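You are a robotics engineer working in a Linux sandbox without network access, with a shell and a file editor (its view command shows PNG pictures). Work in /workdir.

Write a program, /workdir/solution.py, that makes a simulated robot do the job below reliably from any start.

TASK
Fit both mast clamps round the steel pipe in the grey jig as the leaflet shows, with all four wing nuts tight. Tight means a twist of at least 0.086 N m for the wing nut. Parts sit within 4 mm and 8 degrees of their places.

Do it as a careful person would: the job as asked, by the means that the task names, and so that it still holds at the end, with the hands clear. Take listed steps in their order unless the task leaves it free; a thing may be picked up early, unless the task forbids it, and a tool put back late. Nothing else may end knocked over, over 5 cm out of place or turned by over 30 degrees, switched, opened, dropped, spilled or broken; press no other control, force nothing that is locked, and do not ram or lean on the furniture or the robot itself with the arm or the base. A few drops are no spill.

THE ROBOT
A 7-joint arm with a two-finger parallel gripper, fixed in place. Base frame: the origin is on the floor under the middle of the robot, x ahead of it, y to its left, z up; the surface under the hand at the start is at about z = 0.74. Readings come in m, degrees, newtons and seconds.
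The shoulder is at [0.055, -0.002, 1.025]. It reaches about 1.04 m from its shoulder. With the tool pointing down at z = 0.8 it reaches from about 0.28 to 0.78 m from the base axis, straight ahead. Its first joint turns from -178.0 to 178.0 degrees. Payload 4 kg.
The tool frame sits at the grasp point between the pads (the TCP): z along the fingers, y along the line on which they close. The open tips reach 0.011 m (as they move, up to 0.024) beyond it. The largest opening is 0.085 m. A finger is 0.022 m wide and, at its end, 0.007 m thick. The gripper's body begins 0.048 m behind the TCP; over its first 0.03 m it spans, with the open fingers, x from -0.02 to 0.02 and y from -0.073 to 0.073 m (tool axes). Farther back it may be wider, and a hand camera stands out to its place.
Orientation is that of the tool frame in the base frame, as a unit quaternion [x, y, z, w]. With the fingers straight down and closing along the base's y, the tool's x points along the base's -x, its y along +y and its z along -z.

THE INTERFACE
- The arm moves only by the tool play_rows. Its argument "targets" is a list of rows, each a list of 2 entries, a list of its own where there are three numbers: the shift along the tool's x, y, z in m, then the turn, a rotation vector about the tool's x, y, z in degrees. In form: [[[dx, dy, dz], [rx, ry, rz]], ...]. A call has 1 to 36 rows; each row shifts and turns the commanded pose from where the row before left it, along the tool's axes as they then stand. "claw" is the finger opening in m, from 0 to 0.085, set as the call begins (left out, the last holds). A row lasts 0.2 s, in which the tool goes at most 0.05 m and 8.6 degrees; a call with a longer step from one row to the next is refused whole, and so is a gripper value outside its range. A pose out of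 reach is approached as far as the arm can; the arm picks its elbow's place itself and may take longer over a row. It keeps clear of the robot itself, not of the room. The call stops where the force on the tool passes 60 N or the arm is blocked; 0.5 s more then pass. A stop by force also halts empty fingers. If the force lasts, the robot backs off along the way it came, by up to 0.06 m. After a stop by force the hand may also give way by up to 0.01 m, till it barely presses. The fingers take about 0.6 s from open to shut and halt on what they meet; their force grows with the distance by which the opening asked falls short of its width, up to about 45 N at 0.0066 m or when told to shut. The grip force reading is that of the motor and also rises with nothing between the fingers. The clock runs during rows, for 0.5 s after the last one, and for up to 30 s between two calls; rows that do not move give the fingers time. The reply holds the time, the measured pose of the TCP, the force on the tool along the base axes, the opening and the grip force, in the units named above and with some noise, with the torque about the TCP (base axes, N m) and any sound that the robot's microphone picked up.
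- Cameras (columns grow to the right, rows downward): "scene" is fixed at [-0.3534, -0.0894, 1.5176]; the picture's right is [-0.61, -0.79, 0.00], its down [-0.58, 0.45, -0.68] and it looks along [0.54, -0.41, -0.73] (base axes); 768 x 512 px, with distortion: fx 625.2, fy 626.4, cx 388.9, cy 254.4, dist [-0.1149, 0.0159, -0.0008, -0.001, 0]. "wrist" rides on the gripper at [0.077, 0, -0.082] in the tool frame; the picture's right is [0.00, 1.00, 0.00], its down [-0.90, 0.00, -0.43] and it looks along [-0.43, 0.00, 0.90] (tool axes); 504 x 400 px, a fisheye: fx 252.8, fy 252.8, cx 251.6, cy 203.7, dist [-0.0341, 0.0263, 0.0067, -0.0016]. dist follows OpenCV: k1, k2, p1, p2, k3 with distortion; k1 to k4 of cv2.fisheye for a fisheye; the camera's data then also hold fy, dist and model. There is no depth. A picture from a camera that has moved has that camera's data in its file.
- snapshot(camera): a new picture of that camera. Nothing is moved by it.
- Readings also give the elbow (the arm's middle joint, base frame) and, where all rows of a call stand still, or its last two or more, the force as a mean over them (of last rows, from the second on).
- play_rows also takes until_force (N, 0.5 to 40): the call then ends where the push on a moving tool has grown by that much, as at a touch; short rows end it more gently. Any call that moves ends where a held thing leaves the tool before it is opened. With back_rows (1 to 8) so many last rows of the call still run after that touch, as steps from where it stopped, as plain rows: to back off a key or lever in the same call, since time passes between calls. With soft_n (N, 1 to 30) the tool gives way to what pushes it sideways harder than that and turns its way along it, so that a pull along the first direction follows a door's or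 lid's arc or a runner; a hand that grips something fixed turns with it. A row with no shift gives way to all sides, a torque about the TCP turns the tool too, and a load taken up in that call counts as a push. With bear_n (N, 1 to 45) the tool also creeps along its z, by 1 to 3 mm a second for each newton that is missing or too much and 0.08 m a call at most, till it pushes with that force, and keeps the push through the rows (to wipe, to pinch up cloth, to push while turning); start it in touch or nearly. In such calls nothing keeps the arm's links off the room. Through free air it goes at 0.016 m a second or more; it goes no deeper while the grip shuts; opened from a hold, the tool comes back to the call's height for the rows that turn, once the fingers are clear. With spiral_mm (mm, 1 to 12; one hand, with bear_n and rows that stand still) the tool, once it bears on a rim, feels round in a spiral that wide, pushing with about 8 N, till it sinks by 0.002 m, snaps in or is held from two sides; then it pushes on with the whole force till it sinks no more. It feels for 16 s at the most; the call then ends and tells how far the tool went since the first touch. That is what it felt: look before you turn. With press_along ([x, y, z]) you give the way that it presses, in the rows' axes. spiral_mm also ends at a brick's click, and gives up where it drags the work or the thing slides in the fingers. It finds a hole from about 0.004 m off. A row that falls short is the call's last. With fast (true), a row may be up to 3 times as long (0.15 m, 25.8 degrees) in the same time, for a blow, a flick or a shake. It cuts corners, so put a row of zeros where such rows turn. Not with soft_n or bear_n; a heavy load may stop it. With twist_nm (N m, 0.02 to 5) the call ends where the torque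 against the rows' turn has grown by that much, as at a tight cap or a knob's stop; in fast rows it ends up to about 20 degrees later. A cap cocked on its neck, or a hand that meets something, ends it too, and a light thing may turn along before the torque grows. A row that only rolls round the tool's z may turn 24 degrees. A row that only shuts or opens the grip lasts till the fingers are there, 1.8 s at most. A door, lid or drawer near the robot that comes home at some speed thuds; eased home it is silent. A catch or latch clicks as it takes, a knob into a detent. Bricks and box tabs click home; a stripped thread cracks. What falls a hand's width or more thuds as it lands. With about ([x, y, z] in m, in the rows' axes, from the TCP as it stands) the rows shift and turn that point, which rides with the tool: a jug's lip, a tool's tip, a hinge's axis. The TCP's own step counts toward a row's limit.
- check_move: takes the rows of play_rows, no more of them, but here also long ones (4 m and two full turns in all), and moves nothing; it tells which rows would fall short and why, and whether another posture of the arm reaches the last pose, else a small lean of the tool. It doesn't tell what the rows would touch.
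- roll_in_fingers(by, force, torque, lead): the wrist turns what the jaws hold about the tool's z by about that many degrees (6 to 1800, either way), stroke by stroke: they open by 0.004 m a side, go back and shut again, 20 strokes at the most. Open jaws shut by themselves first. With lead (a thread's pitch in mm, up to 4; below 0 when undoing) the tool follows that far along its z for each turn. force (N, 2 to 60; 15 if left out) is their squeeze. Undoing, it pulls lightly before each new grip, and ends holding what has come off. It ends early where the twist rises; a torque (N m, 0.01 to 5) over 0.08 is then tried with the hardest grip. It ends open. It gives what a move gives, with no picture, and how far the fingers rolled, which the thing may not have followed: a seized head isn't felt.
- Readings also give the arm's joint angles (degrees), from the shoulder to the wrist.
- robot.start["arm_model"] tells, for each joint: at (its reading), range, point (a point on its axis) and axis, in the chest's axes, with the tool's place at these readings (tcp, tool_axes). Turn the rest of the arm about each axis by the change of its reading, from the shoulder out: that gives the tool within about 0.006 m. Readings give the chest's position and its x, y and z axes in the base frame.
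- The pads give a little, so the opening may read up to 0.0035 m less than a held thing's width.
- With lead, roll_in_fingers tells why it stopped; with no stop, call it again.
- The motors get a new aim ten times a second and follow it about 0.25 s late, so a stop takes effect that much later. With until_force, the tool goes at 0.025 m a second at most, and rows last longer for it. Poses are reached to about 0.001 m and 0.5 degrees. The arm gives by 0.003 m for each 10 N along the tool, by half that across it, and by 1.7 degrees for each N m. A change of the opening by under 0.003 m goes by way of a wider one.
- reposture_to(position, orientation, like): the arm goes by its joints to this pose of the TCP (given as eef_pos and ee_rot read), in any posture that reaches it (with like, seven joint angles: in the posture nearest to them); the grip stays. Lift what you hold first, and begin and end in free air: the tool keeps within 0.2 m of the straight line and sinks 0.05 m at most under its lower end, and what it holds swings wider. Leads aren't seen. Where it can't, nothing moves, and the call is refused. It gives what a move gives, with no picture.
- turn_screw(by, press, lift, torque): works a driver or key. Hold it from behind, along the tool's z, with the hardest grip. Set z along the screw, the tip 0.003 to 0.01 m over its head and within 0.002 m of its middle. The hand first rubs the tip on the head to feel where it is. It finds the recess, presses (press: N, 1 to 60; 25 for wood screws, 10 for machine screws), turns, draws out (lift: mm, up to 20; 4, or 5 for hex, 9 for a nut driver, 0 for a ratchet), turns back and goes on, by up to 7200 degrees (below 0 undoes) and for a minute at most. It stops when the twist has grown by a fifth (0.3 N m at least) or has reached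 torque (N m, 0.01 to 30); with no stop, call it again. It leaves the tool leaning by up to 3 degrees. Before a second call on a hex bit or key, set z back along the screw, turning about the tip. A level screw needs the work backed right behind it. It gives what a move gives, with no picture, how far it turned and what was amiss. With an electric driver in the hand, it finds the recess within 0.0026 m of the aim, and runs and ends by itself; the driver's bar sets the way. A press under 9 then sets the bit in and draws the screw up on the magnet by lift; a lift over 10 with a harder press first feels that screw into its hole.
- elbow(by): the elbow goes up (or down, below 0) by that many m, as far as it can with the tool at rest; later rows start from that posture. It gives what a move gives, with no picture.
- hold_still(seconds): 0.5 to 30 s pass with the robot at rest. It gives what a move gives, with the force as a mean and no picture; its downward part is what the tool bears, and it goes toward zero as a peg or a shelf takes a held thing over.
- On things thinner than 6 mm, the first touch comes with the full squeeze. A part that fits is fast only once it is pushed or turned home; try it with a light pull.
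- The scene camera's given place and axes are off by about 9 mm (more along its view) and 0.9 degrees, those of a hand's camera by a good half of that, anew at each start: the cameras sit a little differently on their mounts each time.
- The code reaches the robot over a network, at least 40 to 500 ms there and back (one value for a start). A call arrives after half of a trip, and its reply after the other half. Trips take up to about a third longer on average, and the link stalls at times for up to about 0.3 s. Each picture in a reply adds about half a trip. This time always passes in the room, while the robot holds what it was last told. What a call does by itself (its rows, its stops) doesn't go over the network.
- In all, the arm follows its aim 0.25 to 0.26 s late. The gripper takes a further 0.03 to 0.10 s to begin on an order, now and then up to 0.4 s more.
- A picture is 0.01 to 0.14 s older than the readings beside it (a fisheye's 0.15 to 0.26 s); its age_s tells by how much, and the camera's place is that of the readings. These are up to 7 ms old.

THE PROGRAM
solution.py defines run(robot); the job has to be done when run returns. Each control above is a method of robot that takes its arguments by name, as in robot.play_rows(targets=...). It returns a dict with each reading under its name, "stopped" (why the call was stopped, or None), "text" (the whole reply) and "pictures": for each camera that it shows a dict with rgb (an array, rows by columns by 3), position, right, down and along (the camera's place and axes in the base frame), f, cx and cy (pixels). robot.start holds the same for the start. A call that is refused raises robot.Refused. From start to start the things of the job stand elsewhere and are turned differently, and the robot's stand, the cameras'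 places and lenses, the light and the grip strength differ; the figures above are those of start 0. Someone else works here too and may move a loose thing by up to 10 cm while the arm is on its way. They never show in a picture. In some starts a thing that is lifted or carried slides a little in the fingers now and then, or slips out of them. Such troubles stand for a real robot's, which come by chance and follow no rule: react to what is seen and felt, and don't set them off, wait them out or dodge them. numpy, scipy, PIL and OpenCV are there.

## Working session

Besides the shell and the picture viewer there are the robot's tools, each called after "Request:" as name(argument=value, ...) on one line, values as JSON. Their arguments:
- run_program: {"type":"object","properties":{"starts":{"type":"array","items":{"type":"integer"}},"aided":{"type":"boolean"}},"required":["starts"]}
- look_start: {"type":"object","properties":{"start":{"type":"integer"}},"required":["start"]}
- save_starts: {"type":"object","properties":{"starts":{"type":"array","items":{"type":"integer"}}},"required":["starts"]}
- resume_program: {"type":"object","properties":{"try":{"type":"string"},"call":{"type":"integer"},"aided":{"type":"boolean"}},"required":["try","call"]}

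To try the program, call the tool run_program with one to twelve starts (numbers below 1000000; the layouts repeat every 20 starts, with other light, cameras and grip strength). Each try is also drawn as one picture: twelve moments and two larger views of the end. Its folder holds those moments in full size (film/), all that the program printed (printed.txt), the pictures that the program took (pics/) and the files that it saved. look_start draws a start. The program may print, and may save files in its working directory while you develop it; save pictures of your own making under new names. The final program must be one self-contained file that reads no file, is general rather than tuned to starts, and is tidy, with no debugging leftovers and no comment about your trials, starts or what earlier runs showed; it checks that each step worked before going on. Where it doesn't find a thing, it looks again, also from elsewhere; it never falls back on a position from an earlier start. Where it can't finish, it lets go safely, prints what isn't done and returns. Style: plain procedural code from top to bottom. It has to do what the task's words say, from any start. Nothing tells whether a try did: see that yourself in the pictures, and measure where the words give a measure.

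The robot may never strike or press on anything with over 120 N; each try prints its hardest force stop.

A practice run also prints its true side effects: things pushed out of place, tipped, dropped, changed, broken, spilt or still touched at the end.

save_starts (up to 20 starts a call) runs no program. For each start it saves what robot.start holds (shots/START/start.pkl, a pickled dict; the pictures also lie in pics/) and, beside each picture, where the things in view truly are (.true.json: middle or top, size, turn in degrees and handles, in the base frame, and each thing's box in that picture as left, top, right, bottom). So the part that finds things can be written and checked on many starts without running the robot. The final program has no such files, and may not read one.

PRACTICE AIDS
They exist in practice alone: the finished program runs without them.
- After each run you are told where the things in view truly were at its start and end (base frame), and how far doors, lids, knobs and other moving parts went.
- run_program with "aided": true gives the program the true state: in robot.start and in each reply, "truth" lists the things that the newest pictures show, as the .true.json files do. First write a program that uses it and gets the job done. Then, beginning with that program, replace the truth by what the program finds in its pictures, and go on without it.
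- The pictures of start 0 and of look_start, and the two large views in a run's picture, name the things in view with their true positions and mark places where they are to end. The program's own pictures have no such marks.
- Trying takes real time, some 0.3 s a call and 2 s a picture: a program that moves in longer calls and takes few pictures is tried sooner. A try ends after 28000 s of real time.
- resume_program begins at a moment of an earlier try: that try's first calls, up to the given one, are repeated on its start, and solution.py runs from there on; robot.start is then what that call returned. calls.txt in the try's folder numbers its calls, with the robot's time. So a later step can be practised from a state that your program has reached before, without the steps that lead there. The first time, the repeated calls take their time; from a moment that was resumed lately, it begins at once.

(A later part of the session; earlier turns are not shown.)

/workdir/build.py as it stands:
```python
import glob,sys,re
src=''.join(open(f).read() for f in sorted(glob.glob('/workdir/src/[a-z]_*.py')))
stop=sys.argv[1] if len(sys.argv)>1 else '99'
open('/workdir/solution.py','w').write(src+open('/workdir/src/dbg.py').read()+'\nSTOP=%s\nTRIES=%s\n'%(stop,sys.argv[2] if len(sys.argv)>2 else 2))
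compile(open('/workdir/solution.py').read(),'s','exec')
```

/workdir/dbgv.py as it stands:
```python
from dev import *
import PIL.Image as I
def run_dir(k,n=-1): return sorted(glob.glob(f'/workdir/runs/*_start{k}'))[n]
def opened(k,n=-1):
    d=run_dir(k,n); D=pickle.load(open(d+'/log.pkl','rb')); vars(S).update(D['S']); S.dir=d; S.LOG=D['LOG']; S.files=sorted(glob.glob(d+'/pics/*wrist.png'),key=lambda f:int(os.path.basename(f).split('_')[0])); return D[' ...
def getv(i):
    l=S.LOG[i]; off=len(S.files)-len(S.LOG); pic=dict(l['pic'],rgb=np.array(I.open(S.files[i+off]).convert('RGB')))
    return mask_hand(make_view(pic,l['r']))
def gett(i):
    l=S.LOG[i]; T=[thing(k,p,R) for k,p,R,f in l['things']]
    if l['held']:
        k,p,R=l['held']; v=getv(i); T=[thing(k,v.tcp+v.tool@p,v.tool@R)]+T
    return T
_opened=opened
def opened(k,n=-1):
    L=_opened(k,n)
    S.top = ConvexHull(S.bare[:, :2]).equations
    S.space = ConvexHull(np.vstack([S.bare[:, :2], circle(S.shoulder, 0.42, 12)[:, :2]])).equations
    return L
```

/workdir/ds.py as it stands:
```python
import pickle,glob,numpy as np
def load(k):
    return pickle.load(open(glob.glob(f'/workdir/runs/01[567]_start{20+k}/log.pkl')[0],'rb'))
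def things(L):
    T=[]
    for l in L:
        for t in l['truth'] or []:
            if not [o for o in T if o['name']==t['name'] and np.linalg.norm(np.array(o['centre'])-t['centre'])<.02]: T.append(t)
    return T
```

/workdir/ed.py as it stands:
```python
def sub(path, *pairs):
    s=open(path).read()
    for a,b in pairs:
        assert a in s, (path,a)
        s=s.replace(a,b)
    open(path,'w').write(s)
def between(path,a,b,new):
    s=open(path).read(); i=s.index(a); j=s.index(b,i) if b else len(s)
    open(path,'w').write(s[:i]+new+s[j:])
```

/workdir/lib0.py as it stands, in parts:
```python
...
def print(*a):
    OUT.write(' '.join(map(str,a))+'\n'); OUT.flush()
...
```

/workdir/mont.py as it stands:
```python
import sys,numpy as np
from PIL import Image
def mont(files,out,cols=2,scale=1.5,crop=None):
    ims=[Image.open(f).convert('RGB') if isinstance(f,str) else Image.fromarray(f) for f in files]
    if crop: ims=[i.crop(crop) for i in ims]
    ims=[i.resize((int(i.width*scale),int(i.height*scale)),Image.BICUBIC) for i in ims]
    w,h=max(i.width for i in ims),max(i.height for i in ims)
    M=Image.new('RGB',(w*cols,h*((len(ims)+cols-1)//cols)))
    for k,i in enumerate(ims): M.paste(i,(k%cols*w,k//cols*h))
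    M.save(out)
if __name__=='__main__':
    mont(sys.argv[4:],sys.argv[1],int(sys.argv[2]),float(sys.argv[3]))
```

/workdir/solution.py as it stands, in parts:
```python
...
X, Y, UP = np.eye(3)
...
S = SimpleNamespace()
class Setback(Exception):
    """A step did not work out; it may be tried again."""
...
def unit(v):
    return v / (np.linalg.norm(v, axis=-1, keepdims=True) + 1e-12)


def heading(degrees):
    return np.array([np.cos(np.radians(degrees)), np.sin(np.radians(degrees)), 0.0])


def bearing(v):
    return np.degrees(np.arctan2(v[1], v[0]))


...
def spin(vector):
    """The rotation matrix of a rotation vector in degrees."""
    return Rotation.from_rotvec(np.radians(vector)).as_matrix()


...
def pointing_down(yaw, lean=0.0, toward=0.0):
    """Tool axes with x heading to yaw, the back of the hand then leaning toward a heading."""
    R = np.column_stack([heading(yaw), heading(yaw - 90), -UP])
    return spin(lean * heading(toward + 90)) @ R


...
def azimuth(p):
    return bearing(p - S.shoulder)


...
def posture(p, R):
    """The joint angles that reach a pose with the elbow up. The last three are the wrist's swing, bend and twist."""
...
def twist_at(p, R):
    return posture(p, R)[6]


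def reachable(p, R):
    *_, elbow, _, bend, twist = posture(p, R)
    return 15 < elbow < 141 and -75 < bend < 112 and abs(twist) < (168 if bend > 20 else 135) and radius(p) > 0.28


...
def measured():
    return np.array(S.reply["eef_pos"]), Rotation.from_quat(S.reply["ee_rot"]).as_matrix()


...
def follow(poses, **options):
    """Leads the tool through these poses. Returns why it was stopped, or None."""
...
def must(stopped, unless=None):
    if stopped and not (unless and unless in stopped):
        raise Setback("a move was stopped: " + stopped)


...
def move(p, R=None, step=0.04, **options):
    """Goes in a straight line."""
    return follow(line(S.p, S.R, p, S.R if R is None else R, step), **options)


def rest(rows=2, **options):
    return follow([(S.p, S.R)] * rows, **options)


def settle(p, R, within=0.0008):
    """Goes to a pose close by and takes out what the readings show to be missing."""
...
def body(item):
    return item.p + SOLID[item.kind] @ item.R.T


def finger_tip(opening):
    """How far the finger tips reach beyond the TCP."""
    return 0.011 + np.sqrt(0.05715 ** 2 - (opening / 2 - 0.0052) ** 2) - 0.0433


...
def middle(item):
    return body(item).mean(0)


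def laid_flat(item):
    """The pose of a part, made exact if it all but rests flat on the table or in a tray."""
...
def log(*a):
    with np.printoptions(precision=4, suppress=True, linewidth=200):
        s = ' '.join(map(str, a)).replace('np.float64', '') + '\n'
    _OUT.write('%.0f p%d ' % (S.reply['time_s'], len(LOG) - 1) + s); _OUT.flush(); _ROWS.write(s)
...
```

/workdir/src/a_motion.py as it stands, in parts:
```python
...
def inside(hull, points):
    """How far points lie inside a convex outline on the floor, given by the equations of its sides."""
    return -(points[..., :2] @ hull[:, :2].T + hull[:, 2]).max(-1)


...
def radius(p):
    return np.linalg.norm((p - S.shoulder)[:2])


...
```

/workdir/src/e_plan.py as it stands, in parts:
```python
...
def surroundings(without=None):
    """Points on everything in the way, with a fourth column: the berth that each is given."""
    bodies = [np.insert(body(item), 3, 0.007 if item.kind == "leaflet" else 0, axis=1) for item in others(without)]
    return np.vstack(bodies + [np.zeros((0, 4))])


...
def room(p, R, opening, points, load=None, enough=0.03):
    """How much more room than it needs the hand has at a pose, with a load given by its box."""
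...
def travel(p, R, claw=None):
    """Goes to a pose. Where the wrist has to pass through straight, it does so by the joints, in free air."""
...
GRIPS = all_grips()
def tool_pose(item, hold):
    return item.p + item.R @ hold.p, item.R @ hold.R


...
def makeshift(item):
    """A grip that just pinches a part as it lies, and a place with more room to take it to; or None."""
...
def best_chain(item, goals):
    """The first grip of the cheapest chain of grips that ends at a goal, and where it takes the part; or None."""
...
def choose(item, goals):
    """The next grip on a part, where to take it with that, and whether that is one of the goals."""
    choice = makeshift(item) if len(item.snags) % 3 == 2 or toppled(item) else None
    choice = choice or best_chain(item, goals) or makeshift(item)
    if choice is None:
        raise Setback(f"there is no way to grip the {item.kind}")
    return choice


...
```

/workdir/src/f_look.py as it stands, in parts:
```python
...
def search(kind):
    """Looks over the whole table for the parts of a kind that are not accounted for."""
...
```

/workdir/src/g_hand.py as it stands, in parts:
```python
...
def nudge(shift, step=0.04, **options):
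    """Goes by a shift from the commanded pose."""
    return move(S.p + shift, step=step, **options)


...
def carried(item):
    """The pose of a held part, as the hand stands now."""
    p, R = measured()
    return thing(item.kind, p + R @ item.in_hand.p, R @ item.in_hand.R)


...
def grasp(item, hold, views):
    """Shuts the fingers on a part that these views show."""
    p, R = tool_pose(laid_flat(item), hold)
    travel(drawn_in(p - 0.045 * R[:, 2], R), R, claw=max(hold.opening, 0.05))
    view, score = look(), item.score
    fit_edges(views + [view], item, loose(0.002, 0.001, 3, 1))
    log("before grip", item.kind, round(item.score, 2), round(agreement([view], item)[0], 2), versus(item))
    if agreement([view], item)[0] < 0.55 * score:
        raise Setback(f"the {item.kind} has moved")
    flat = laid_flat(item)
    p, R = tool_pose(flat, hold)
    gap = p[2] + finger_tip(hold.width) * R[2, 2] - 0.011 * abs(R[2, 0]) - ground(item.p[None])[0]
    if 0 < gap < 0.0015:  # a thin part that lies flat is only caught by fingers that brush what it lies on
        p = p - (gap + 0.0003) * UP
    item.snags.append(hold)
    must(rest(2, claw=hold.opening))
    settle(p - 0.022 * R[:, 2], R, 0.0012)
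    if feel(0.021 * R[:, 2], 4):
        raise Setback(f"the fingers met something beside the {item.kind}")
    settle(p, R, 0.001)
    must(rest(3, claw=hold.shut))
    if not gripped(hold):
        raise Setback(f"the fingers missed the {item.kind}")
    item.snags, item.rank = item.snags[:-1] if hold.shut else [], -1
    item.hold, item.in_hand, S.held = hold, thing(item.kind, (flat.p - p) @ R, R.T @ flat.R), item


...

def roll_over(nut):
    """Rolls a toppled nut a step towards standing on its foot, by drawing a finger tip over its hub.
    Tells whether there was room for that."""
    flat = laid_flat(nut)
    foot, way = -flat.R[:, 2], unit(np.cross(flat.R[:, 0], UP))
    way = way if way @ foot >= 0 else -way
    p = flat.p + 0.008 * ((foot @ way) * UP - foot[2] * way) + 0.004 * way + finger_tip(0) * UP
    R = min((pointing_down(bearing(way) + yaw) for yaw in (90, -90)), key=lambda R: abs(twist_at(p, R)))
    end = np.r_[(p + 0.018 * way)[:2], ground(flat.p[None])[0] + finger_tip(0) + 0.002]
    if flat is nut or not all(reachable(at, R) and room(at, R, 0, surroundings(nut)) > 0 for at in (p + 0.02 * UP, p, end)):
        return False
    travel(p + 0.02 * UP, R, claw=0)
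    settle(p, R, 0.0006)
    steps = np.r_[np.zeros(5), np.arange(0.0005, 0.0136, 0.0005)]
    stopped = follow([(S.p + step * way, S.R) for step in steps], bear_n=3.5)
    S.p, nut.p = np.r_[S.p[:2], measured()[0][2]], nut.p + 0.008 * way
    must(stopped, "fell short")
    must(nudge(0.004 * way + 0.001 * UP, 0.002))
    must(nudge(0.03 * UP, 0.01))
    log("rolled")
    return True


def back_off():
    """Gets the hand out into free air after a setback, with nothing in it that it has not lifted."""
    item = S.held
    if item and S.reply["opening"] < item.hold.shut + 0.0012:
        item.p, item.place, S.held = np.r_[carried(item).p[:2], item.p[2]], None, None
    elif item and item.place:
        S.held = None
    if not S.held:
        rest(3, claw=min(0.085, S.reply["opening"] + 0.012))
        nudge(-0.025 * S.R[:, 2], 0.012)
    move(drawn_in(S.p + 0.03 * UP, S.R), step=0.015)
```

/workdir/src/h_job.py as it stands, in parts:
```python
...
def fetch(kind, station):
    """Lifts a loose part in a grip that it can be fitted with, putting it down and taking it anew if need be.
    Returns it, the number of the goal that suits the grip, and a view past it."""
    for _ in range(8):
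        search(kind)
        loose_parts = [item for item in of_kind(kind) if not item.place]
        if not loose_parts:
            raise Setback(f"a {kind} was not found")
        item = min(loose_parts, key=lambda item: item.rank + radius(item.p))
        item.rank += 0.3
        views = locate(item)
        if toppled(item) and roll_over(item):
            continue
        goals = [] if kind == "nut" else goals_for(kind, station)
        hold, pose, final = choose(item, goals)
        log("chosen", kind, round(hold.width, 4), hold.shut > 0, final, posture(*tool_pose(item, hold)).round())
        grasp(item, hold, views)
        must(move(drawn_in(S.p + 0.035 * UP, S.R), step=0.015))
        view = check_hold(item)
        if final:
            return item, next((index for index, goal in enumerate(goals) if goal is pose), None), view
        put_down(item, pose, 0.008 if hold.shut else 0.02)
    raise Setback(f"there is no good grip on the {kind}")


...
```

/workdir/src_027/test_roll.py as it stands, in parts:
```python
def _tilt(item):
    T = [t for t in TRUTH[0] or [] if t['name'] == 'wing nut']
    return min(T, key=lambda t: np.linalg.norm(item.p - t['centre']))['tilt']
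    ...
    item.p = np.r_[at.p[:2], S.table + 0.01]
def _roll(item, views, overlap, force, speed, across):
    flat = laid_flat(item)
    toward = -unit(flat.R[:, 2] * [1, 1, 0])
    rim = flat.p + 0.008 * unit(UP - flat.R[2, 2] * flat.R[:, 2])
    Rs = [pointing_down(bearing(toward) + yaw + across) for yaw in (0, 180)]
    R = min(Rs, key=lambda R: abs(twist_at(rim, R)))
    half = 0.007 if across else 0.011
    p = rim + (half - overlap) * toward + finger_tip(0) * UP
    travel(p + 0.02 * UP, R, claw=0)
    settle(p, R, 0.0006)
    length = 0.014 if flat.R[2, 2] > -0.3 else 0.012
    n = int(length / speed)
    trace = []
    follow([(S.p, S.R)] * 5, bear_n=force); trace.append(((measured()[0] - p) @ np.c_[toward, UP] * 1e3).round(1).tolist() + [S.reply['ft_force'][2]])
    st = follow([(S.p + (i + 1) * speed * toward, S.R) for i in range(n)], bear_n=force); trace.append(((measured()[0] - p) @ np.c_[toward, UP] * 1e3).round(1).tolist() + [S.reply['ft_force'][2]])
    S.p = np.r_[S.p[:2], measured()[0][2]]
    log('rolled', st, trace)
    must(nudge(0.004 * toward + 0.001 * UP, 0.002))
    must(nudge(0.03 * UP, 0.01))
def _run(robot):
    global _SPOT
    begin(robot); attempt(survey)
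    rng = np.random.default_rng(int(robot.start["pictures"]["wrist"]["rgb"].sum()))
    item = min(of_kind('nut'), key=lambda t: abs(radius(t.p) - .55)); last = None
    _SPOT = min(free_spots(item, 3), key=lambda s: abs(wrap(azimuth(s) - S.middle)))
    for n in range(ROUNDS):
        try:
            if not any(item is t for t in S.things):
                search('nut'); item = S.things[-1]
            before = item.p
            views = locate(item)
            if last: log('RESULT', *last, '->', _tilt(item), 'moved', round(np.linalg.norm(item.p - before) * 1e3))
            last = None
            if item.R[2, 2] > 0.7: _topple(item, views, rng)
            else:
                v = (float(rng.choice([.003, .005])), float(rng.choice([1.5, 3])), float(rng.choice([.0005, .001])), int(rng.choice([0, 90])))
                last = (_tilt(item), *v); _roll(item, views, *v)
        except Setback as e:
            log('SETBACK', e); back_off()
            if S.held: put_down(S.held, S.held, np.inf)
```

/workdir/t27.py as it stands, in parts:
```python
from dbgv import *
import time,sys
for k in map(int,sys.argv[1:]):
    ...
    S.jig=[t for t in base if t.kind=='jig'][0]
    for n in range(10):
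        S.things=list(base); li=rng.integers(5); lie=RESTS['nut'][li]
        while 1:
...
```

```bash
cd /workdir; PYTHONPATH=. python - <<'E'
from ed import *
between('src/g_hand.py','def roll_over','def back_off','''def draw_over(nut, top, way, length, step, leans):
    """Presses a shut finger tip on the top of a nut and draws it along. Tells whether there was room for that."""
    points = surroundings(nut)
    for lean, yaw in product(leans, (90, -90)):
        R = pointing_down(bearing(way) + yaw, lean, bearing(way))
        p = top + 0.004 * way - finger_tip(0) * R[:, 2]
        end = p + (length + 0.004) * way - (top[2] - body(nut)[:, 2].min() - 0.003 - lean / 7000) * UP
        if all(reachable(at, R) and room(at, R, 0, points) > 0 for at in (p - 0.02 * R[:, 2], p, end)):
            break
    else:
        return False
    travel(p - 0.02 * R[:, 2], R, claw=0)
    settle(p, R, 0.0006)
    shifts = np.r_[np.zeros(5), np.arange(step, length, step)]
    stopped = follow([(S.p + shift * way, S.R) for shift in shifts], bear_n=3.5, press_along=(-S.R[2]).tolist())
    S.p, nut.p = np.r_[S.p[:2], measured()[0][2]], nut.p + 0.6 * length * way
    must(stopped, "fell short")
    must(nudge(0.004 * way + 0.001 * UP, 0.002))
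    must(nudge(-0.03 * R[:, 2], 0.01))
    log("rolled", lean, length)
    return True


def roll_over(nut):
    """Rolls a toppled nut a step towards standing on its foot. Tells whether there was room for that."""
    flat = laid_flat(nut)
    foot, way = -flat.R[:, 2], unit(np.cross(flat.R[:, 0], UP))
    way = way if way @ foot >= 0 else -way
    rim = flat.p + 0.008 * ((foot @ way) * UP - foot[2] * way)
    return flat is not nut and draw_over(nut, rim, way, 0.014, 0.0005, [0])


def rake_out(nut):
    """Draws a nut that lies too near the assembly to be gripped away from it. Tells whether there was room for that."""
    side = S.jig.R[:, 1] * np.sign((nut.p - S.jig.p) @ S.jig.R[:, 1])
    top = np.r_[middle(nut)[:2], body(nut)[:, 2].max()]
    return any(draw_over(nut, top, spin(yaw * UP) @ side, 0.04, 0.0013, (0, 12, 24, 36, 45)) for yaw in (0, 30, -30, 60, -60))


''')
sub('src/e_plan.py',('''    choice = choice or best_chain(item, goals) or makeshift(item)
    if choice is None:
        raise Setback(f"there is no way to grip the {item.kind}")
    return choice
''','''    return choice or best_chain(item, goals) or makeshift(item) or (None, None, False)
'''),('''and whether that is one of the goals."""''','''and whether that is one of the goals."""'''))
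sub('src/g_hand.py',('''    p, R = tool_pose(laid_flat(item), hold)
    travel(''','''    if hold is None:
        raise Setback(f"there is no way to grip the {item.kind}")
    p, R = tool_pose(laid_flat(item), hold)
    travel('''))
sub('src/h_job.py',('''        log("chosen", kind, round(hold.width, 4), hold.shut > 0, final, posture(*tool_pose(item, hold)).round())
''','''        if hold is None and kind == "nut" and rake_out(item):
            continue
        log("chosen", kind, hold and round(hold.width, 4), hold and hold.shut > 0, final, hold and posture(*tool_pose(item, hold)).round())
'''))
E
sed -i 's/m=makeshift(it); P=surroundings(it); reg=min(effort(it,h,P) for h in GRIPS\[.nut.\])/m=makeshift(it); reg=0\n        if m: continue\n        try: print(rake_out(it),end=" ")\n        except Go as e: print("rake",e,end=" ")/; s/^import time,sys/import time,sys,dev\nclass Go(Exception): pass\ndef tr(p,R,claw): raise Go(round(np.degrees(np.arccos(min(1,-R[2,2])))))\ndev.travel=tr/; s/range(10)/range(25)/; s/rng.integers(5)/rng.integers(6)/' t27.py; (python t27.py 53 54 > o1.txt & python t27.py 55 56 > o2.txt; wait; cat o1.txt o2.txt | sed 's/regular.*None//')
cat > src/test_drop2.py <<'E'

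_takes = takes_thread
_DN = []
def takes_thread(nut, tip, R):
    n = sum(nut is t for t in _DN)
    if n < 1 or (n < 2 and len(_DN) < 5 and int(S.reply['time_s']) % 2):
        _DN.append(nut); rng = np.random.default_rng(int(S.reply['time_s'] * 10))
        move(S.p + 0.02 * heading(rng.uniform(0, 360)) * rng.uniform(0.2, 1.5)); at = carried(nut)
        rest(3, claw=0.04); rest(3, claw=nut.hold.shut)
        log('DROPPED nut', ((middle(at) - S.jig.p) @ S.jig.R * 1e3).round())
        raise Setback('the held thing left the tool')
    return _takes(nut, tip, R)
E
python build.py 99 8; cat src/test_drop2.py >> solution.py
```

```text
rake 24 53 4 [-95.  28.]  2.3s
False 53 3 [78. 22.]  2.3s
rake 45 53 3 [17. 46.]  2.0s
False 53 3 [-76.  28.]  2.3s
rake 45 53 1 [ 36. -25.]  2.4s
False 53 2 [73. 25.]  1.9s
rake 24 53 3 [ 7. 31.]  2.2s
rake 12 54 1 [-6. 36.]  1.8s
rake 36 54 5 [28. 43.]  1.9s
rake 12 54 1 [ 1. 43.]  1.7s
rake 12 54 1 [ 12. -47.]  1.5s
rake 0 55 4 [ 8. 49.]  1.7s
False 55 0 [18. 29.]  2.5s
rake 24 55 1 [-20. -25.]  2.2s
rake 12 56 0 [ -0. -38.]  1.6s
False 56 3 [-6. 31.]  2.4s
rake 24 56 0 [-20. -40.]  2.3s
rake 12 56 4 [ -2. -43.]  2.1s
rake 24 56 4 [ -3. -23.]  2.3s
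False 56 1 [ 86. -21.]  1.8s
```

Request:
run_program(starts=[42,58,60,61,65,72], aided=true)

```text
start 42: the program ran to its end; ended at 2227 s after 1187 calls; force stops 0; side effects: none; picture: runs/030_start42/film.png
truly, at the start (base frame, m): grey clamp jig middle [0.52, -0.143, 0.773], turned 154.0 degrees; short steel pipe middle [0.695, 0.194, 0.77], turned -84.0 degrees; u-bolt middle [0.59, 0.235, 0.758], turned -174.0 degrees; pipe saddle middle [0.709, -0.105, 0.752], turned 23.0 degrees; u-bolt middle [0.6, 0.132, 0.758], turned -174.0 degrees; pipe saddle middle [0.463, -0.358, 0.752], turned 157.0 degrees; wing nut middle [0.628, 0.017, 0.75], turned -124.0 degrees; wing nut middle [0.525, -0.277, 0.75], turned 127.0 degrees; wing nut middle [0.788, -0.442, 0.75], turned -105.0 degrees; wing nut middle [0.557, -0.529, 0.75], turned 1.0 degrees; red pipe tray middle [0.64, 0.188, 0.749], turned -84.0 degrees; teal t-shirt middle [0.777, 0.419, 0.777]
truly, at the end (base frame, m): grey clamp jig middle [0.52, -0.143, 0.773], turned 154.0 degrees; short steel pipe middle [0.521, -0.144, 0.784], turned 155.0 degrees; u-bolt middle [0.567, -0.165, 0.79], turned 154.0 degrees; pipe saddle middle [0.567, -0.164, 0.807], turned 155.0 degrees; u-bolt middle [0.473, -0.121, 0.79], turned 154.0 degrees; pipe saddle middle [0.473, -0.121, 0.807], turned -25.0 degrees; wing nut middle [0.58, -0.139, 0.827], turned 127.0 degrees; wing nut middle [0.46, -0.146, 0.829], turned 0.0 degrees; wing nut middle [0.555, -0.19, 0.83], turned -55.0 degrees; wing nut middle [0.486, -0.095, 0.829], turned 86.0 degrees; red saddle tray middle [0.658, -0.38, 0.746], turned -90.0 degrees; mast clamps leaflet middle [0.884, -0.168, 0.873], turned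 -92.0 degrees
Setback: the held thing left the tool
Setback: the held thing left the tool
Setback: the held thing left the tool
Setback: the held thing left the tool
Both clamps are fitted and tight.

start 58: the program ran to its end; ended at 1990 s after 952 calls; force stops 0; side effects: none; picture: runs/030_start58/film.png
truly, at the start (base frame, m): grey clamp jig middle [0.593, -0.128, 0.773], turned -90.0 degrees; short steel pipe middle [0.642, 0.185, 0.77], turned -79.0 degrees; u-bolt middle [0.533, 0.217, 0.758], turned -169.0 degrees; pipe saddle middle [0.403, -0.372, 0.752], turned 31.0 degrees; u-bolt middle [0.553, 0.115, 0.758], turned -169.0 degrees; pipe saddle middle [0.623, -0.456, 0.756], turned 88.0 degrees; wing nut middle [0.522, 0.013, 0.75], turned 30.0 degrees; wing nut middle [0.76, -0.327, 0.75], turned 4.0 degrees; wing nut middle [0.47, -0.266, 0.75], turned 45.0 degrees; wing nut middle [0.482, -0.382, 0.75], turned 16.0 degrees; red saddle tray middle [0.608, -0.38, 0.746], turned -90.0 degrees
truly, at the end (base frame, m): grey clamp jig middle [0.593, -0.128, 0.773], turned -90.0 degrees; short steel pipe middle [0.593, -0.128, 0.784], turned -90.0 degrees; u-bolt middle [0.593, -0.18, 0.79], turned 90.0 degrees; pipe saddle middle [0.593, -0.076, 0.807], turned 90.0 degrees; u-bolt middle [0.593, -0.076, 0.79], turned 90.0 degrees; pipe saddle middle [0.594, -0.179, 0.807], turned 90.0 degrees; wing nut middle [0.598, -0.072, 0.829], turned 161.0 degrees; wing nut middle [0.76, -0.327, 0.75], turned 4.0 degrees; wing nut middle [0.448, -0.216, 0.747], turned 104.0 degrees; wing nut middle [0.501, -0.111, 0.747], turned -61.0 degrees; mast clamps leaflet middle [0.825, -0.06, 0.873], turned -89.0 degrees; red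 pipe tray middle [0.588, 0.175, 0.749], turned -79.0 degrees; red saddle tray middle [0.608, -0.38, 0.746], turned -90.0 degrees
Setback: the held thing left the tool
Setback: the nut is not where it was
Setback: the held thing left the tool
Setback: the nut is not where it was
Setback: the nut is not where it was
Setback: the held thing left the tool
Setback: the nut is not where it was
Setback: the fingers missed the nut
Not done: run a wing nut down; tighten a wing nut; make sure that a wing nut is still tight; look the assembly over

start 60: the program ran to its end; ended at 1508 s after 814 calls; force stops 0; side effects: none; picture: runs/030_start60/film.png
truly, at the start (base frame, m): grey clamp jig middle [0.159, -0.514, 0.773], turned 143.0 degrees; short steel pipe middle [0.449, -0.653, 0.77], turned -170.0 degrees; u-bolt middle [0.483, -0.545, 0.758], turned 100.0 degrees; pipe saddle middle [-0.113, -0.641, 0.756], turned -34.0 degrees; u-bolt middle [0.38, -0.563, 0.758], turned 100.0 degrees; pipe saddle middle [-0.045, -0.403, 0.752], turned 54.0 degrees; wing nut middle [0.004, -0.477, 0.75], turned 99.0 degrees; wing nut middle [-0.094, -0.47, 0.75], turned 13.0 degrees; wing nut middle [0.008, -0.708, 0.75], turned -143.0 degrees; wing nut middle [-0.188, -0.626, 0.754], turned -93.0 degrees
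truly, at the end (base frame, m): grey clamp jig middle [0.159, -0.514, 0.773], turned 143.0 degrees; short steel pipe middle [0.16, -0.515, 0.784], turned 143.0 degrees; u-bolt middle [0.2, -0.546, 0.79], turned -38.0 degrees; pipe saddle middle [0.201, -0.546, 0.807], turned -37.0 degrees; u-bolt middle [0.118, -0.483, 0.79], turned -38.0 degrees; pipe saddle middle [0.117, -0.484, 0.807], turned -37.0 degrees; wing nut middle [0.006, -0.541, 0.75], turned -166.0 degrees; wing nut middle [0.108, -0.516, 0.827], turned -126.0 degrees; wing nut middle [0.112, -0.492, 0.829], turned -135.0 degrees; wing nut middle [-0.297, -0.416, 0.747], turned 145.0 degrees; red saddle tray middle [-0.13, -0.608, 0.746], turned 180.0 degrees; mast clamps leaflet middle [0.155, -0.838, 0.873], turned -180.0 degrees
Setback: the held thing left the tool
Setback: the held thing left the tool
Setback: the nut is not where it was
Setback: a move was stopped: stopped in row 10: the held thing left the tool; the commanded pose is now the measured one
Setback: the nut is not where it was
Setback: a move was stopped: stopped in row 3: the held thing left the tool; the commanded pose is now the measured one
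Setback: the held thing left the tool
Setback: the nut is not where it was
Not done: run a wing nut down; tighten a wing nut; make sure that a wing nut is still tight; look the assembly over

start 61: the program ran to its end; ended at 1679 s after 850 calls; force stops 0; side effects: none; picture: runs/030_start61/film.png
truly, at the start (base frame, m): grey clamp jig middle [0.678, -0.095, 0.773], turned -90.0 degrees; short steel pipe middle [0.535, 0.115, 0.764], turned 91.0 degrees; u-bolt middle [0.67, 0.241, 0.758], turned 179.0 degrees; pipe saddle middle [0.571, -0.519, 0.752], turned 81.0 degrees; u-bolt middle [0.668, 0.137, 0.758], turned 179.0 degrees; pipe saddle middle [0.628, -0.346, 0.754], turned 85.0 degrees; wing nut middle [0.775, -0.176, 0.75], turned 93.0 degrees; wing nut middle [0.778, -0.116, 0.75], turned -86.0 degrees; wing nut middle [0.554, -0.13, 0.75], turned -26.0 degrees; wing nut middle [0.643, -0.29, 0.754], turned -8.0 degrees; red pipe tray middle [0.715, 0.188, 0.749], turned -91.0 degrees; red saddle tray middle [0.722, -0.37, 0.746], turned -89.0 degrees
truly, at the end (base frame, m): grey clamp jig middle [0.678, -0.095, 0.773], turned -90.0 degrees; short steel pipe middle [0.678, -0.094, 0.784], turned 90.0 degrees; u-bolt middle [0.678, -0.147, 0.79], turned 90.0 degrees; pipe saddle middle [0.678, -0.147, 0.807], turned 90.0 degrees; u-bolt middle [0.678, -0.043, 0.79], turned 89.0 degrees; pipe saddle middle [0.677, -0.042, 0.807], turned 90.0 degrees; wing nut middle [0.775, -0.176, 0.75], turned 93.0 degrees; wing nut middle [0.593, -0.027, 0.747], turned 4.0 degrees; wing nut middle [0.643, -0.054, 0.827], turned 169.0 degrees; wing nut middle [0.571, 0.04, 0.747], turned 114.0 degrees; red pipe tray middle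 [0.715, 0.188, 0.749], turned -91.0 degrees
Setback: the held thing left the tool
Setback: the nut is not where it was
Setback: the held thing left the tool
Setback: the nut is not where it was
Setback: the held thing left the tool
Setback: the nut is not where it was
Setback: the fingers missed the nut
Setback: the held thing left the tool
Not done: run a wing nut down; tighten a wing nut; make sure that a wing nut is still tight; look the assembly over

start 65: the program ran to its end; ended at 1451 s after 826 calls; force stops 0; side effects: none; picture: runs/030_start65/film.png
truly, at the start (base frame, m): grey clamp jig middle [0.749, 0.036, 0.773], turned -70.0 degrees; short steel pipe middle [0.804, 0.296, 0.77], turned -86.0 degrees; u-bolt middle [0.7, 0.34, 0.758], turned -176.0 degrees; pipe saddle middle [0.84, -0.237, 0.756], turned 33.0 degrees; u-bolt middle [0.708, 0.237, 0.758], turned -176.0 degrees; pipe saddle middle [0.856, -0.378, 0.754], turned 100.0 degrees; wing nut middle [0.612, -0.316, 0.75], turned 134.0 degrees; wing nut middle [0.683, -0.162, 0.75], turned 21.0 degrees; wing nut middle [0.601, -0.263, 0.75], turned -165.0 degrees; wing nut middle [0.646, -0.395, 0.75], turned 76.0 degrees; red saddle tray middle [0.757, -0.28, 0.746], turned -90.0 degrees
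truly, at the end (base frame, m): grey clamp jig middle [0.749, 0.036, 0.773], turned -70.0 degrees; short steel pipe middle [0.749, 0.036, 0.784], turned 110.0 degrees; u-bolt middle [0.766, -0.013, 0.79], turned -70.0 degrees; pipe saddle middle [0.731, 0.085, 0.807], turned 110.0 degrees; u-bolt middle [0.731, 0.085, 0.79], turned -71.0 degrees; pipe saddle middle [0.766, -0.012, 0.807], turned 110.0 degrees; wing nut middle [0.806, 0.104, 0.747], turned -164.0 degrees; wing nut middle [0.824, 0.116, 0.75], turned -30.0 degrees; wing nut middle [0.704, 0.076, 0.829], turned -109.0 degrees; wing nut middle [0.646, -0.395, 0.75], turned 76.0 degrees; red pipe tray middle [0.75, 0.292, 0.749], turned -86.0 degrees
Setback: the held thing left the tool
Setback: the held thing left the tool
Setback: there is no way to grip the nut
Setback: the nut is not where it was
Setback: the held thing left the tool
Setback: there is no way to grip the nut
Setback: there is no way to grip the nut
Setback: there is no way to grip the nut
Setback: there is no way to grip the nut
Not done: run a wing nut down; tighten a wing nut; make sure that a wing nut is still tight; look the assembly over

start 72: the program ran to its end; ended at 2853 s after 1304 calls; force stops 0; side effects: none; picture: runs/030_start72/film.png
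truly, at the start (base frame, m): grey clamp jig middle [0.437, 0.195, 0.773], turned -56.0 degrees; short steel pipe middle [0.593, 0.471, 0.77], turned -95.0 degrees; u-bolt middle [0.498, 0.532, 0.758], turned 175.0 degrees; pipe saddle middle [0.625, 0.095, 0.752], turned 22.0 degrees; u-bolt middle [0.488, 0.428, 0.758], turned 175.0 degrees; pipe saddle middle [0.592, -0.14, 0.756], turned -123.0 degrees; wing nut middle [0.64, 0.248, 0.75], turned 27.0 degrees; wing nut middle [0.619, 0.196, 0.75], turned 129.0 degrees; wing nut middle [0.676, -0.063, 0.75], turned -73.0 degrees; wing nut middle [0.572, 0.051, 0.75], turned 85.0 degrees; red pipe tray middle [0.539, 0.476, 0.749], turned -95.0 degrees
truly, at the end (base frame, m): grey clamp jig middle [0.437, 0.195, 0.773], turned -55.0 degrees; short steel pipe middle [0.437, 0.194, 0.784], turned -55.0 degrees; u-bolt middle [0.466, 0.152, 0.79], turned 124.0 degrees; pipe saddle middle [0.466, 0.151, 0.807], turned 125.0 degrees; u-bolt middle [0.407, 0.237, 0.79], turned 124.0 degrees; pipe saddle middle [0.407, 0.236, 0.807], turned 125.0 degrees; wing nut middle [0.344, 0.173, 0.75], turned 17.0 degrees; wing nut middle [0.549, 0.277, 0.75], turned -97.0 degrees; wing nut middle [0.396, 0.217, 0.828], turned -160.0 degrees; red pipe tray middle [0.539, 0.476, 0.749], turned -95.0 degrees; mast clamps leaflet middle [0.796, 0.297, 0.873], turned -96.0 degrees
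Setback: the held thing left the tool
Setback: the nut is not where it was
Setback: the held thing left the tool
Setback: the held thing left the tool
Setback: the nut is not where it was
Setback: the held thing left the tool
Setback: there is no good grip on the nut
Setback: there is no way to grip the nut
Not done: run a wing nut down; tighten a wing nut; make sure that a wing nut is still tight; look the assembly over
```

```bash
cd /workdir; cat > nb.py <<'E'
import sys,re,glob
for k in sys.argv[1:]:
    f=sorted(glob.glob(f'runs/*_start{k}/out.txt'))[-1]; on=False; o=f'== {k}'
    for l in open(f):
        w=l.split()
        if len(w)<3: continue
        if 'DROPPED' in l: on=True; o+='\n'+w[1]+' DROP '+l.split('DROPPED')[1].strip().replace('  ',' ').replace('.','')
        if not on: continue
        if w[2]=='located':
            m=re.match(r'.*?\[(.*?)\] \[(.*?)\] ([\d.]+) \[(.*?)\] (?:vs \[(.*?)\] tilt (\d+))?',l)
            import numpy as np
            e=np.linalg.norm([float(x) for x in m[5].split()]) if m[5] else -1
            o+=' | %s %s%d m%s e%.0f T%s'%(w[1],w[3][0],np.degrees(np.arccos(np.clip(float(m[2].split()[2]),-1,1))),m[3],e,m[6])
        if w[2]=='rolled': o+=' ROLL' if float(w[4])<.02 else ' RAKE'+w[3]
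        if w[2]=='chosen': o+=' grip%s%s%s'%(w[4] if w[4]=='None' else round(float(w[4])*1e3),'' if w[5]=='True' else 'm','F' if w[6]=='True' else '')
        if w[2]=='search': o+=' SEARCH'+str(l.count('array'))
        if w[2]=='SETBACK': o+=' !'+('LOST' if 'left the' in l else ' '.join(w[3:])[-22:])
        if w[2]=='pull' and float(w[3])>1.5: o+=' ON'
    print(o)
E
python nb.py 42 58 60 61 65 72
```

```text
== 42
p68 DROP nut [ 64 48 129] !LOST | p72 n0 m0.57 e1 T0 | p74 n0 m0.66 e0 T0 grip38 | p78 n0 m0.68 e1 T0 grip16F ON | p85 n0 m0.67 e1 T0 grip16F
p88 DROP nut [ 52 -62 124] !LOST | p92 n121 m0.51 e1 T123 | p94 n124 m0.6 e1 T123 ROLL | p96 n119 m0.55 e1 T123 ROLL | p98 n119 m0.55 e1 T123 ROLL | p100 n119 m0.54 e1 T123 ROLL | p102 n120 m0.54 e1 T123 ROLL | p104 n0 m0.64 e0 T0 grip16F
p107 DROP nut [ 33 -51 124] !LOST | p111 n0 m0.44 e1 T0 | p113 n0 m0.58 e1 T0 grip34m | p117 n0 m0.65 e1 T0 grip16F ON | p124 n0 m0.69 e1 T0 grip38 | p128 n0 m0.61 e1 T0 grip16F
p131 DROP nut [-32 49 128] !LOST | p135 n0 m0.51 e1 T0 | p137 n0 m0.39 e1 T0 grip33m | p141 n0 m0.64 e1 T0 grip16F ON | p148 n119 m0.54 e1 T123 ROLL | p150 n87 m0.48 e1 T90 ROLL | p152 n0 m0.68 e1 T0 grip16F ON
== 58
p71 DROP nut [ 56 -4 129] !LOST !ut is not where it was SEARCH0 SEARCH0 SEARCH0 | p93 n0 m0.62 e1 T0 grip16F
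p96 DROP nut [ 49 28 127] !LOST SEARCH0 SEARCH1 !ut is not where it was SEARCH0 SEARCH0 SEARCH0 | p127 n83 m0.47 e2 T90 grip35m SEARCH1 !ut is not where it was SEARCH0 SEARCH0 SEARCH0 | p153 n118 m0.53 e2 T123 ROLL SEARCH0 SEARCH0 SEARCH0 | p169 n0 m0.58 e1 T0 grip16F
p172 DROP nut [ 51 33 129] !LOST SEARCH1 !ut is not where it was SEARCH0 SEARCH0 SEARCH0 | p198 n119 m0.5 e2 T123 ROLL SEARCH0 SEARCH0 SEARCH0 | p214 n103 m0.44 e1 T90 ROLL SEARCH1 | p220 n102 m0.45 e3 T123 grip38m !fingers missed the nut
== 60
p68 DROP nut [ 71 17 127] !LOST | p72 n121 m0.41 e3 T123 | p74 n118 m0.56 e1 T123 ROLL | p76 n118 m0.56 e1 T123 ROLL | p78 n118 m0.58 e1 T123 ROLL | p80 n118 m0.55 e1 T123 ROLL | p82 n0 m0.67 e1 T0 | p84 n0 m0.61 e1 T0 grip16F
p87 DROP nut [ 39 30 125] !LOST | p91 n125 m0.27 e1 T123 | p93 n123 m0.36 e1 T123 RAKE0 !ut is not where it was SEARCH0 SEARCH0 SEARCH0 | p113 n0 m0.64 e0 T0 grip16 SEARCH0 SEARCH0 SEARCH0 | p131 n0 m0.59 e1 T0 grip16F !LOST SEARCH1 !ut is not where it was SEARCH0 SEARCH0 SEARCH0 | p159 n119 m0.63 e1 T123 ROLL SEARCH1 | p165 n118 m0.31 e0 T123 grip38m !LOST | p170 n0 m0.66 e1 T0 grip16F
p173 DROP nut [ 50 12 125] !LOST !ut is not where it was
== 61
p68 DROP nut [ 42 33 128] !LOST !ut is not where it was SEARCH0 SEARCH0 SEARCH0 | p90 n0 m0.73 e1 T0 grip16F
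p93 DROP nut [ 72 13 128] !LOST SEARCH1 !ut is not where it was SEARCH0 SEARCH0 SEARCH0 | p119 n88 m0.55 e1 T90 grip38m SEARCH0 SEARCH0 SEARCH0 | p137 n87 m0.49 e2 T90 ROLL SEARCH0 SEARCH0 SEARCH0 | p153 n0 m0.68 e1 T0 grip16F
p156 DROP nut [ 47 38 129] !LOST SEARCH1 !ut is not where it was SEARCH0 SEARCH0 SEARCH0 | p182 n118 m0.57 e2 T123 ROLL SEARCH1 | p188 n118 m0.3 e0 T123 grip38m !fingers missed the nut | p193 n0 m0.66 e1 T0 grip16 | p197 n0 m0.63 e1 T0 grip16F
p200 DROP nut [ 79 26 124] !LOST
== 65
p80 DROP nut [ 29 34 126] !LOST | p84 n0 m0.43 e2 T25 | p86 n0 m0.46 e3 T25 grip3m | p90 n0 m0.6 e1 T0 grip16F ON | p97 n0 m0.64 e1 T0 grip16F
p100 DROP nut [ 36 -14 124] !LOST | p104 n118 m0.34 e3 T123 | p106 n119 m0.56 e1 T123 gripNonem !no way to grip the nut | p110 n120 m0.29 e1 T123 | p112 n120 m0.29 e1 T123 | p114 n120 m0.28 e1 T123 !ut is not where it was SEARCH0 SEARCH0 SEARCH1 | p132 n0 m0.65 e1 T0 grip3m | p136 n0 m0.61 e1 T0 grip16F
p139 DROP nut [ 55 -31 129] !LOST | p143 n180 m0.23 e3 T102 | p145 n109 m0.3 e2 T102 | p147 n100 m0.41 e1 T102 gripNonem !no way to grip the nut | p151 n98 m0.43 e1 T102 gripNonem !no way to grip the nut | p155 n98 m0.43 e2 T102 gripNonem !no way to grip the nut | p159 n98 m0.4 e1 T102 gripNonem !no way to grip the nut
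== 72
p68 DROP nut [ 42 18 127] !LOST !ut is not where it was SEARCH0 SEARCH0 SEARCH0 | p90 n0 m0.66 e0 T0 grip16F
p93 DROP nut [ 28 43 128] !LOST SEARCH0 SEARCH0 SEARCH0 | p111 n0 m0.43 e1 T0 | p113 n0 m0.48 e2 T0 RAKE24 SEARCH0 SEARCH0 SEARCH0 | p129 n0 m0.4 e1 T0 RAKE36 SEARCH0 SEARCH0 SEARCH0 | p145 n0 m0.42 e1 T0 RAKE36 SEARCH0 SEARCH0 SEARCH0 | p161 n0 m0.38 e1 T0 RAKE36 SEARCH0 SEARCH0 SEARCH0 | p177 n0 m0.3 e1 T0 RAKE36 SEARCH0 SEARCH0 SEARCH0 | p193 n0 m0.66 e0 T0 grip3m SEARCH0 SEARCH0 SEARCH0 | p211 n0 m0.61 e0 T0 grip16F
p214 DROP nut [ 62 17 129] !LOST SEARCH0 SEARCH0 SEARCH0 !ut is not where it was SEARCH0 SEARCH0 SEARCH0 | p250 n0 m0.63 e2 T0 grip16F
p253 DROP nut [ 49 36 128] !LOST SEARCH2 | p261 n0 m0.29 e1 T0 | p263 n0 m0.32 e1 T0 RAKE36 | p265 n0 m0.51 e0 T0 RAKE36 | p267 n0 m0.53 e1 T0 RAKE36 | p269 n0 m0.5 e1 T0 RAKE36 | p271 n116 m0.56 e2 T123 RAKE24 | p273 n118 m0.48 e0 T123 | p275 n118 m0.51 e1 T123 RAKE24 | p277 n0 m0.56 e1 T0 RAKE36 | p279 n0 m0.55 e1 T0 | p281 n118 m0.5 e1 T123 | p283 n116 m0.42 e1 T123 RAKE12 !o good grip on the nut | p287 n0 m0.54 e1 T0 | p289 n125 m0.46 e0 T123 | p291 n124 m0.53 e1 T123 grip28m | p295 n122 m0.59 e1 T123 ROLL | p297 n118 m0.52 e1 T123 ROLL | p299 n118 m0.52 e2 T123 ROLL | p301 n118 m0.52 e2 T123 ROLL | p303 n89 m0.43 e1 T90 ROLL | p305 n0 m0.53 e1 T0 gripNonem !no way to grip the nut
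```

```bash
cd /workdir; python - <<'E'
from dbgv import *
import re
L=opened(72)
for l in open(S.dir+'/rows.txt'):
    if l.startswith('located nut'):
        p=np.array(re.findall(r'\[(.*?)\]',l)[0].split(),float); last=((p-S.jig.p)@S.jig.R*1e3).round()
    m=re.search(r'\[([-\d.]+), ([-\d.]+), ([-\d.]+)\] e .* F (\[.*?\])',l)
    if m:
        q=((np.array(m.groups()[:3],float)-S.jig.p)@S.jig.R*1e3).round()
        if 'bear_n' in l: o=f'nut {last} tcp {prev} -> {q} F {m[4]}'
        prev=q
    if l.startswith('rolled') and '0.04' in l: print(o,l.strip())
E
for s in 58 60 61 72; do python - <<E
from dbgv import *
L=opened($s)
seen=set()
for i,l in enumerate(L):
    for t in l['truth'] or []:
        if t['name']=='wing nut':
            q=((np.array(t['centre'])-S.jig.p)@S.jig.R*1e3)
            if abs(q[0])<115 and abs(q[1])<60:
                k=(tuple((q/4).round()),t['tilt'])
                if k not in seen: seen.add(k); print($s,i,q.round(),t['tilt'],end='; ')
print()
E
done
```

```text
nut [28. 42. 14.] tcp [15. 48. 57.] -> [-19.  69.  34.] F [-0.1, -0.6, -0.2] rolled 24 0.04
nut [28. 41. 12.] tcp [12. 50. 51.] -> [-21.  70.  33.] F [-0.5, 1.6, 1.3] rolled 36 0.04
nut [29. 42. 11.] tcp [13. 51. 51.] -> [-21.  70.  32.] F [-0.2, -0.3, 0.3] rolled 36 0.04
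nut [30. 41. 13.] tcp [14. 50. 52.] -> [-22.  70.  32.] F [0.3, -0.1, -1.1] rolled 36 0.04
nut [31. 40. 13.] tcp [15. 49. 52.] -> [-18.  68.  34.] F [0.8, 1.7, 3.3] rolled 36 0.04
nut [31. 40. 13.] tcp [15. 50. 53.] -> [-20.  70.  32.] F [0.1, 0.8, -0.5] rolled 36 0.04
nut [31. 40. 12.] tcp [15. 49. 51.] -> [-18.  68.  34.] F [-0.9, 1.6, 3.6] rolled 36 0.04
nut [33. 40. 12.] tcp [16. 49. 52.] -> [-19.  70.  33.] F [-0.2, -0.2, 1.4] rolled 36 0.04
nut [34. 39. 12.] tcp [16. 49. 51.] -> [-19.  70.  32.] F [-0.5, -1.8, 1.7] rolled 36 0.04
nut [43. 83. 10.] tcp [35. 82. 40.] -> [  3. 102.  23.] F [-0.3, 2.3, 2.7] rolled 24 0.04
nut [44. 82. 11.] tcp [35. 82. 40.] -> [  2. 102.  23.] F [-0.3, 1.7, 3.4] rolled 24 0.04
nut [34. 38. 12.] tcp [18. 47. 50.] -> [-14.  67.  34.] F [-1.2, 2.3, 2.8] rolled 36 0.04
nut [45. 80. 12.] tcp [40. 77. 43.] -> [ 6. 97. 24.] F [0.0, 0.7, 3.2] rolled 12 0.04
58 71 [ 55.  26. 129.] 0; 58 72 [56. -5. 89.] 1; 58 96 [ 55.  29. 128.] 0; 58 97 [56. -5. 89.] 0; 58 172 [ 53.  27. 129.] 0; 
60 68 [ 49.  33. 127.] 1; 60 87 [ 48.  31. 127.] 0; 60 88 [39. 32. 87.] 3; 60 173 [ 52.  29. 126.] 0; 60 174 [51. 11. 89.] 4; 
61 68 [ 51.  28. 128.] 0; 61 69 [42. 35. 87.] 2; 61 93 [ 55.  29. 126.] 0; 61 156 [ 54.  30. 128.] 1; 61 200 [ 55.  31. 127.] 0; 
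72 68 [ 52.  28. 130.] 0; 72 69 [41. 21. 89.] 1; 72 93 [ 51.  28. 129.] 1; 72 94 [28. 42. 22.] 0; 72 130 [29. 42. 22.] 0; 72 162 [30. 41. 22.] 0; 72 215 [62. 18. 89.] 1; 72 253 [ 51.  30. 129.] 0; 72 270 [34. 39. 22.] 0; 
```

```bash
cd /workdir; tail -12 runs/030_start72/out.txt | cut -c1-200; python - <<'E'
from dbgv import *
import dev
dev.log=print
L=opened(72)
for t in S.things:
    if t.kind=='nut' and not t.place:
        print(t.p,((t.p-S.jig.p)@S.jig.R*1e3).round(),t.R[2],radius(t.p),inside(S.space,t.p))
        P=surroundings(t); f=laid_flat(t)
        for h in GRIPS['nut'][:4]:
            p,R=tool_pose(f,h); print(reachable(p,R),posture(p,R).round(),room(p,R,h.opening,P))
L=opened(65)
for t in S.things:
    if t.kind=='nut' and not t.place: print(t.p,((middle(t)-S.jig.p)@S.jig.R*1e3).round(),t.R[2],radius(t.p))
E
```

```text
2803 p303 located nut [0.5556 0.2783 0.7473] [-0.27  0.96  0.01] 0.43 [0.75 0.64] vs [-0.1 -0.6  0.4] tilt 90
2803 p303 travel 11 0.03 0.019 top 0.83
2826 p303 rolled 0 0.014
2826 p303 travel 17 0.0198 0.018 top 0.86
2831 p304 travel 16 0.0223 0.0182 top 0.86
2837 p305 located nut [0.3859 0.2034 0.7518] [0.   0.01 1.  ] 0.53 [0.7  0.71] vs [ 0.8  0.3 -0.7] tilt 0
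2837 p305 cost inf
2837 p305 makeshift inf
2837 p305 chosen nut None None False None
2837 p305 SETBACK there is no way to grip the nut
2847 p305 ## withdraw ()
2847 p305 travel 19 0.03 0.019 top 1.02
[0.39 0.2  0.75] [36. 37. 12.] [0.   0.01 1.  ] 0.3841471616835395 0.5198603546433997
True [ 32.  35.   0. 118.  -0.  27. -29.] -0.004
True [ 32.  35.   0. 118.  -0.  27. -29.] -0.004
True [ 32.  35.   0. 118.  -0.  27. -17.] -0.004
True [ 32.  35.   0. 118.  -0.  27. -17.] -0.004
[0.39 0.18 0.75] [13. 50. 12.] [-0.    0.01  1.  ] 0.372571361674456 0.5389148812343947
True [ 28.  34.   0. 120.  -1.  25. -25.] -0.004
True [ 28.  34.   0. 120.  -1.  25. -25.] -0.004
True [ 28.  34.   0. 120.  -1.  25. -13.] -0.004
True [ 28.  34.   0. 120.  -1.  25. -13.] -0.004
[0.35 0.16 0.75] [24. 92. 12.] [ 0.02  0.89 -0.45] 0.3300045847460361 0.5193587076110013
False [ 43. 128.   0.   0.  76. 166. 156.] -0.2592899917804116
False [ 43. 128.   0.   0.  76. 166. 156.] -0.2592899917804116
False [ 43. 128.   0.   0.  76. 166. 168.] -0.26709211436214986
False [ 43. 128.   0.   0.  76. 166. 168.] -0.26709211436214986
[0.55 0.28 0.75] [   6. -138.    7.] [-0.27  0.96  0.01] 0.560419038542155 0.5674993465005849
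False [ 23. 107.   0.   0. -33. 160.  59.] -0.06145371774032541
False [ 23. 107.   0.   0. -33. 160.  59.] -0.06145371774049483
False [ 23. 107.   0.   0. -33. 160.  71.] -0.06575668227660993
False [ 23. 107.   0.   0. -33. 160.  71.] -0.06575668227660993
[0.82 0.11 0.75] [ 50. -98.   9.] [ 0.42  0.89 -0.14] 0.7678400142552813
[ 0.65 -0.39  0.74] [-370.  241.    9.] [-0.  0.  1.] 0.7058119753476357
[0.8  0.1  0.75] [ 50. -74.   7.] [ 0.01  0.84 -0.55] 0.7498821311146201
```

```bash
cd /workdir; PYTHONPATH=. python - <<'E'
from ed import *
between('src/test_roll.py','def _roll','def _run','''def _roll(item, views, overlap, force, speed, length):
    flat = laid_flat(item)
    foot, way = -flat.R[:, 2], unit(np.cross(flat.R[:, 0], UP))
    way = way if way @ foot >= 0 else -way
    rim = flat.p + 0.008 * ((foot @ way) * UP - foot[2] * way)
    R = min([pointing_down(bearing(way) + yaw) for yaw in (0, 180)], key=lambda R: abs(twist_at(rim, R)))
    p = rim + (0.011 - overlap) * way + finger_tip(0) * UP
    travel(p + 0.02 * UP, R, claw=0)
    settle(p, R, 0.0006)
    if foot[2] > .3: length += 0.011
    shifts = np.r_[np.zeros(4), np.arange(speed, length, speed)]
    st = follow([(S.p + s * way, S.R) for s in shifts], bear_n=force)
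    S.p = np.r_[S.p[:2], measured()[0][2]]
    log('rolled', st, ((measured()[0] - p) @ np.c_[way, UP] * 1e3).round(1).tolist() + [S.reply['ft_force'][2]])
    must(nudge(0.004 * way + 0.001 * UP, 0.002))
    must(nudge(0.03 * UP, 0.01))
''')
sub('src/test_roll.py',("(float(rng.choice([.003, .005])), float(rng.choice([1.5, 3])), float(rng.choice([.0005, .001])), int(rng.choice([0, 90])))","(float(rng.choice([.004, .006])), float(rng.choice([3, 5])), .0009, float(rng.choice([.013, .017])))"),
("            if item.R[2, 2] > 0.7: _topple","""            if rng.random() < (.5 if item.R[2, 2] > 0.7 else .15):
                way = spin(rng.uniform(-40, 40) * UP) @ (unit((_SPOT - item.p) * [1, 1, 0]) if np.linalg.norm(_SPOT - item.p) > .025 else -heading(azimuth(item.p))); lean = int(rng.choice([12, 24, 36]))
                last = (_tilt(item), 'rake', lean, draw_over(item, np.r_[middle(item)[:2], body(item)[:, 2].max()] - 0.008 * way, way, 0.04, 0.0013, [lean]))
            elif item.R[2, 2] > 0.7: _topple"""),("before = item.p\n","before = item.p if not last else _prev\n"),("            last = None\n            if","            last = None; _prev = item.p\n            if"))
E
python build.py 99 8; cat src/test_roll.py >> solution.py; echo ROUNDS=22 >> solution.py
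```

```text
(no output)
```

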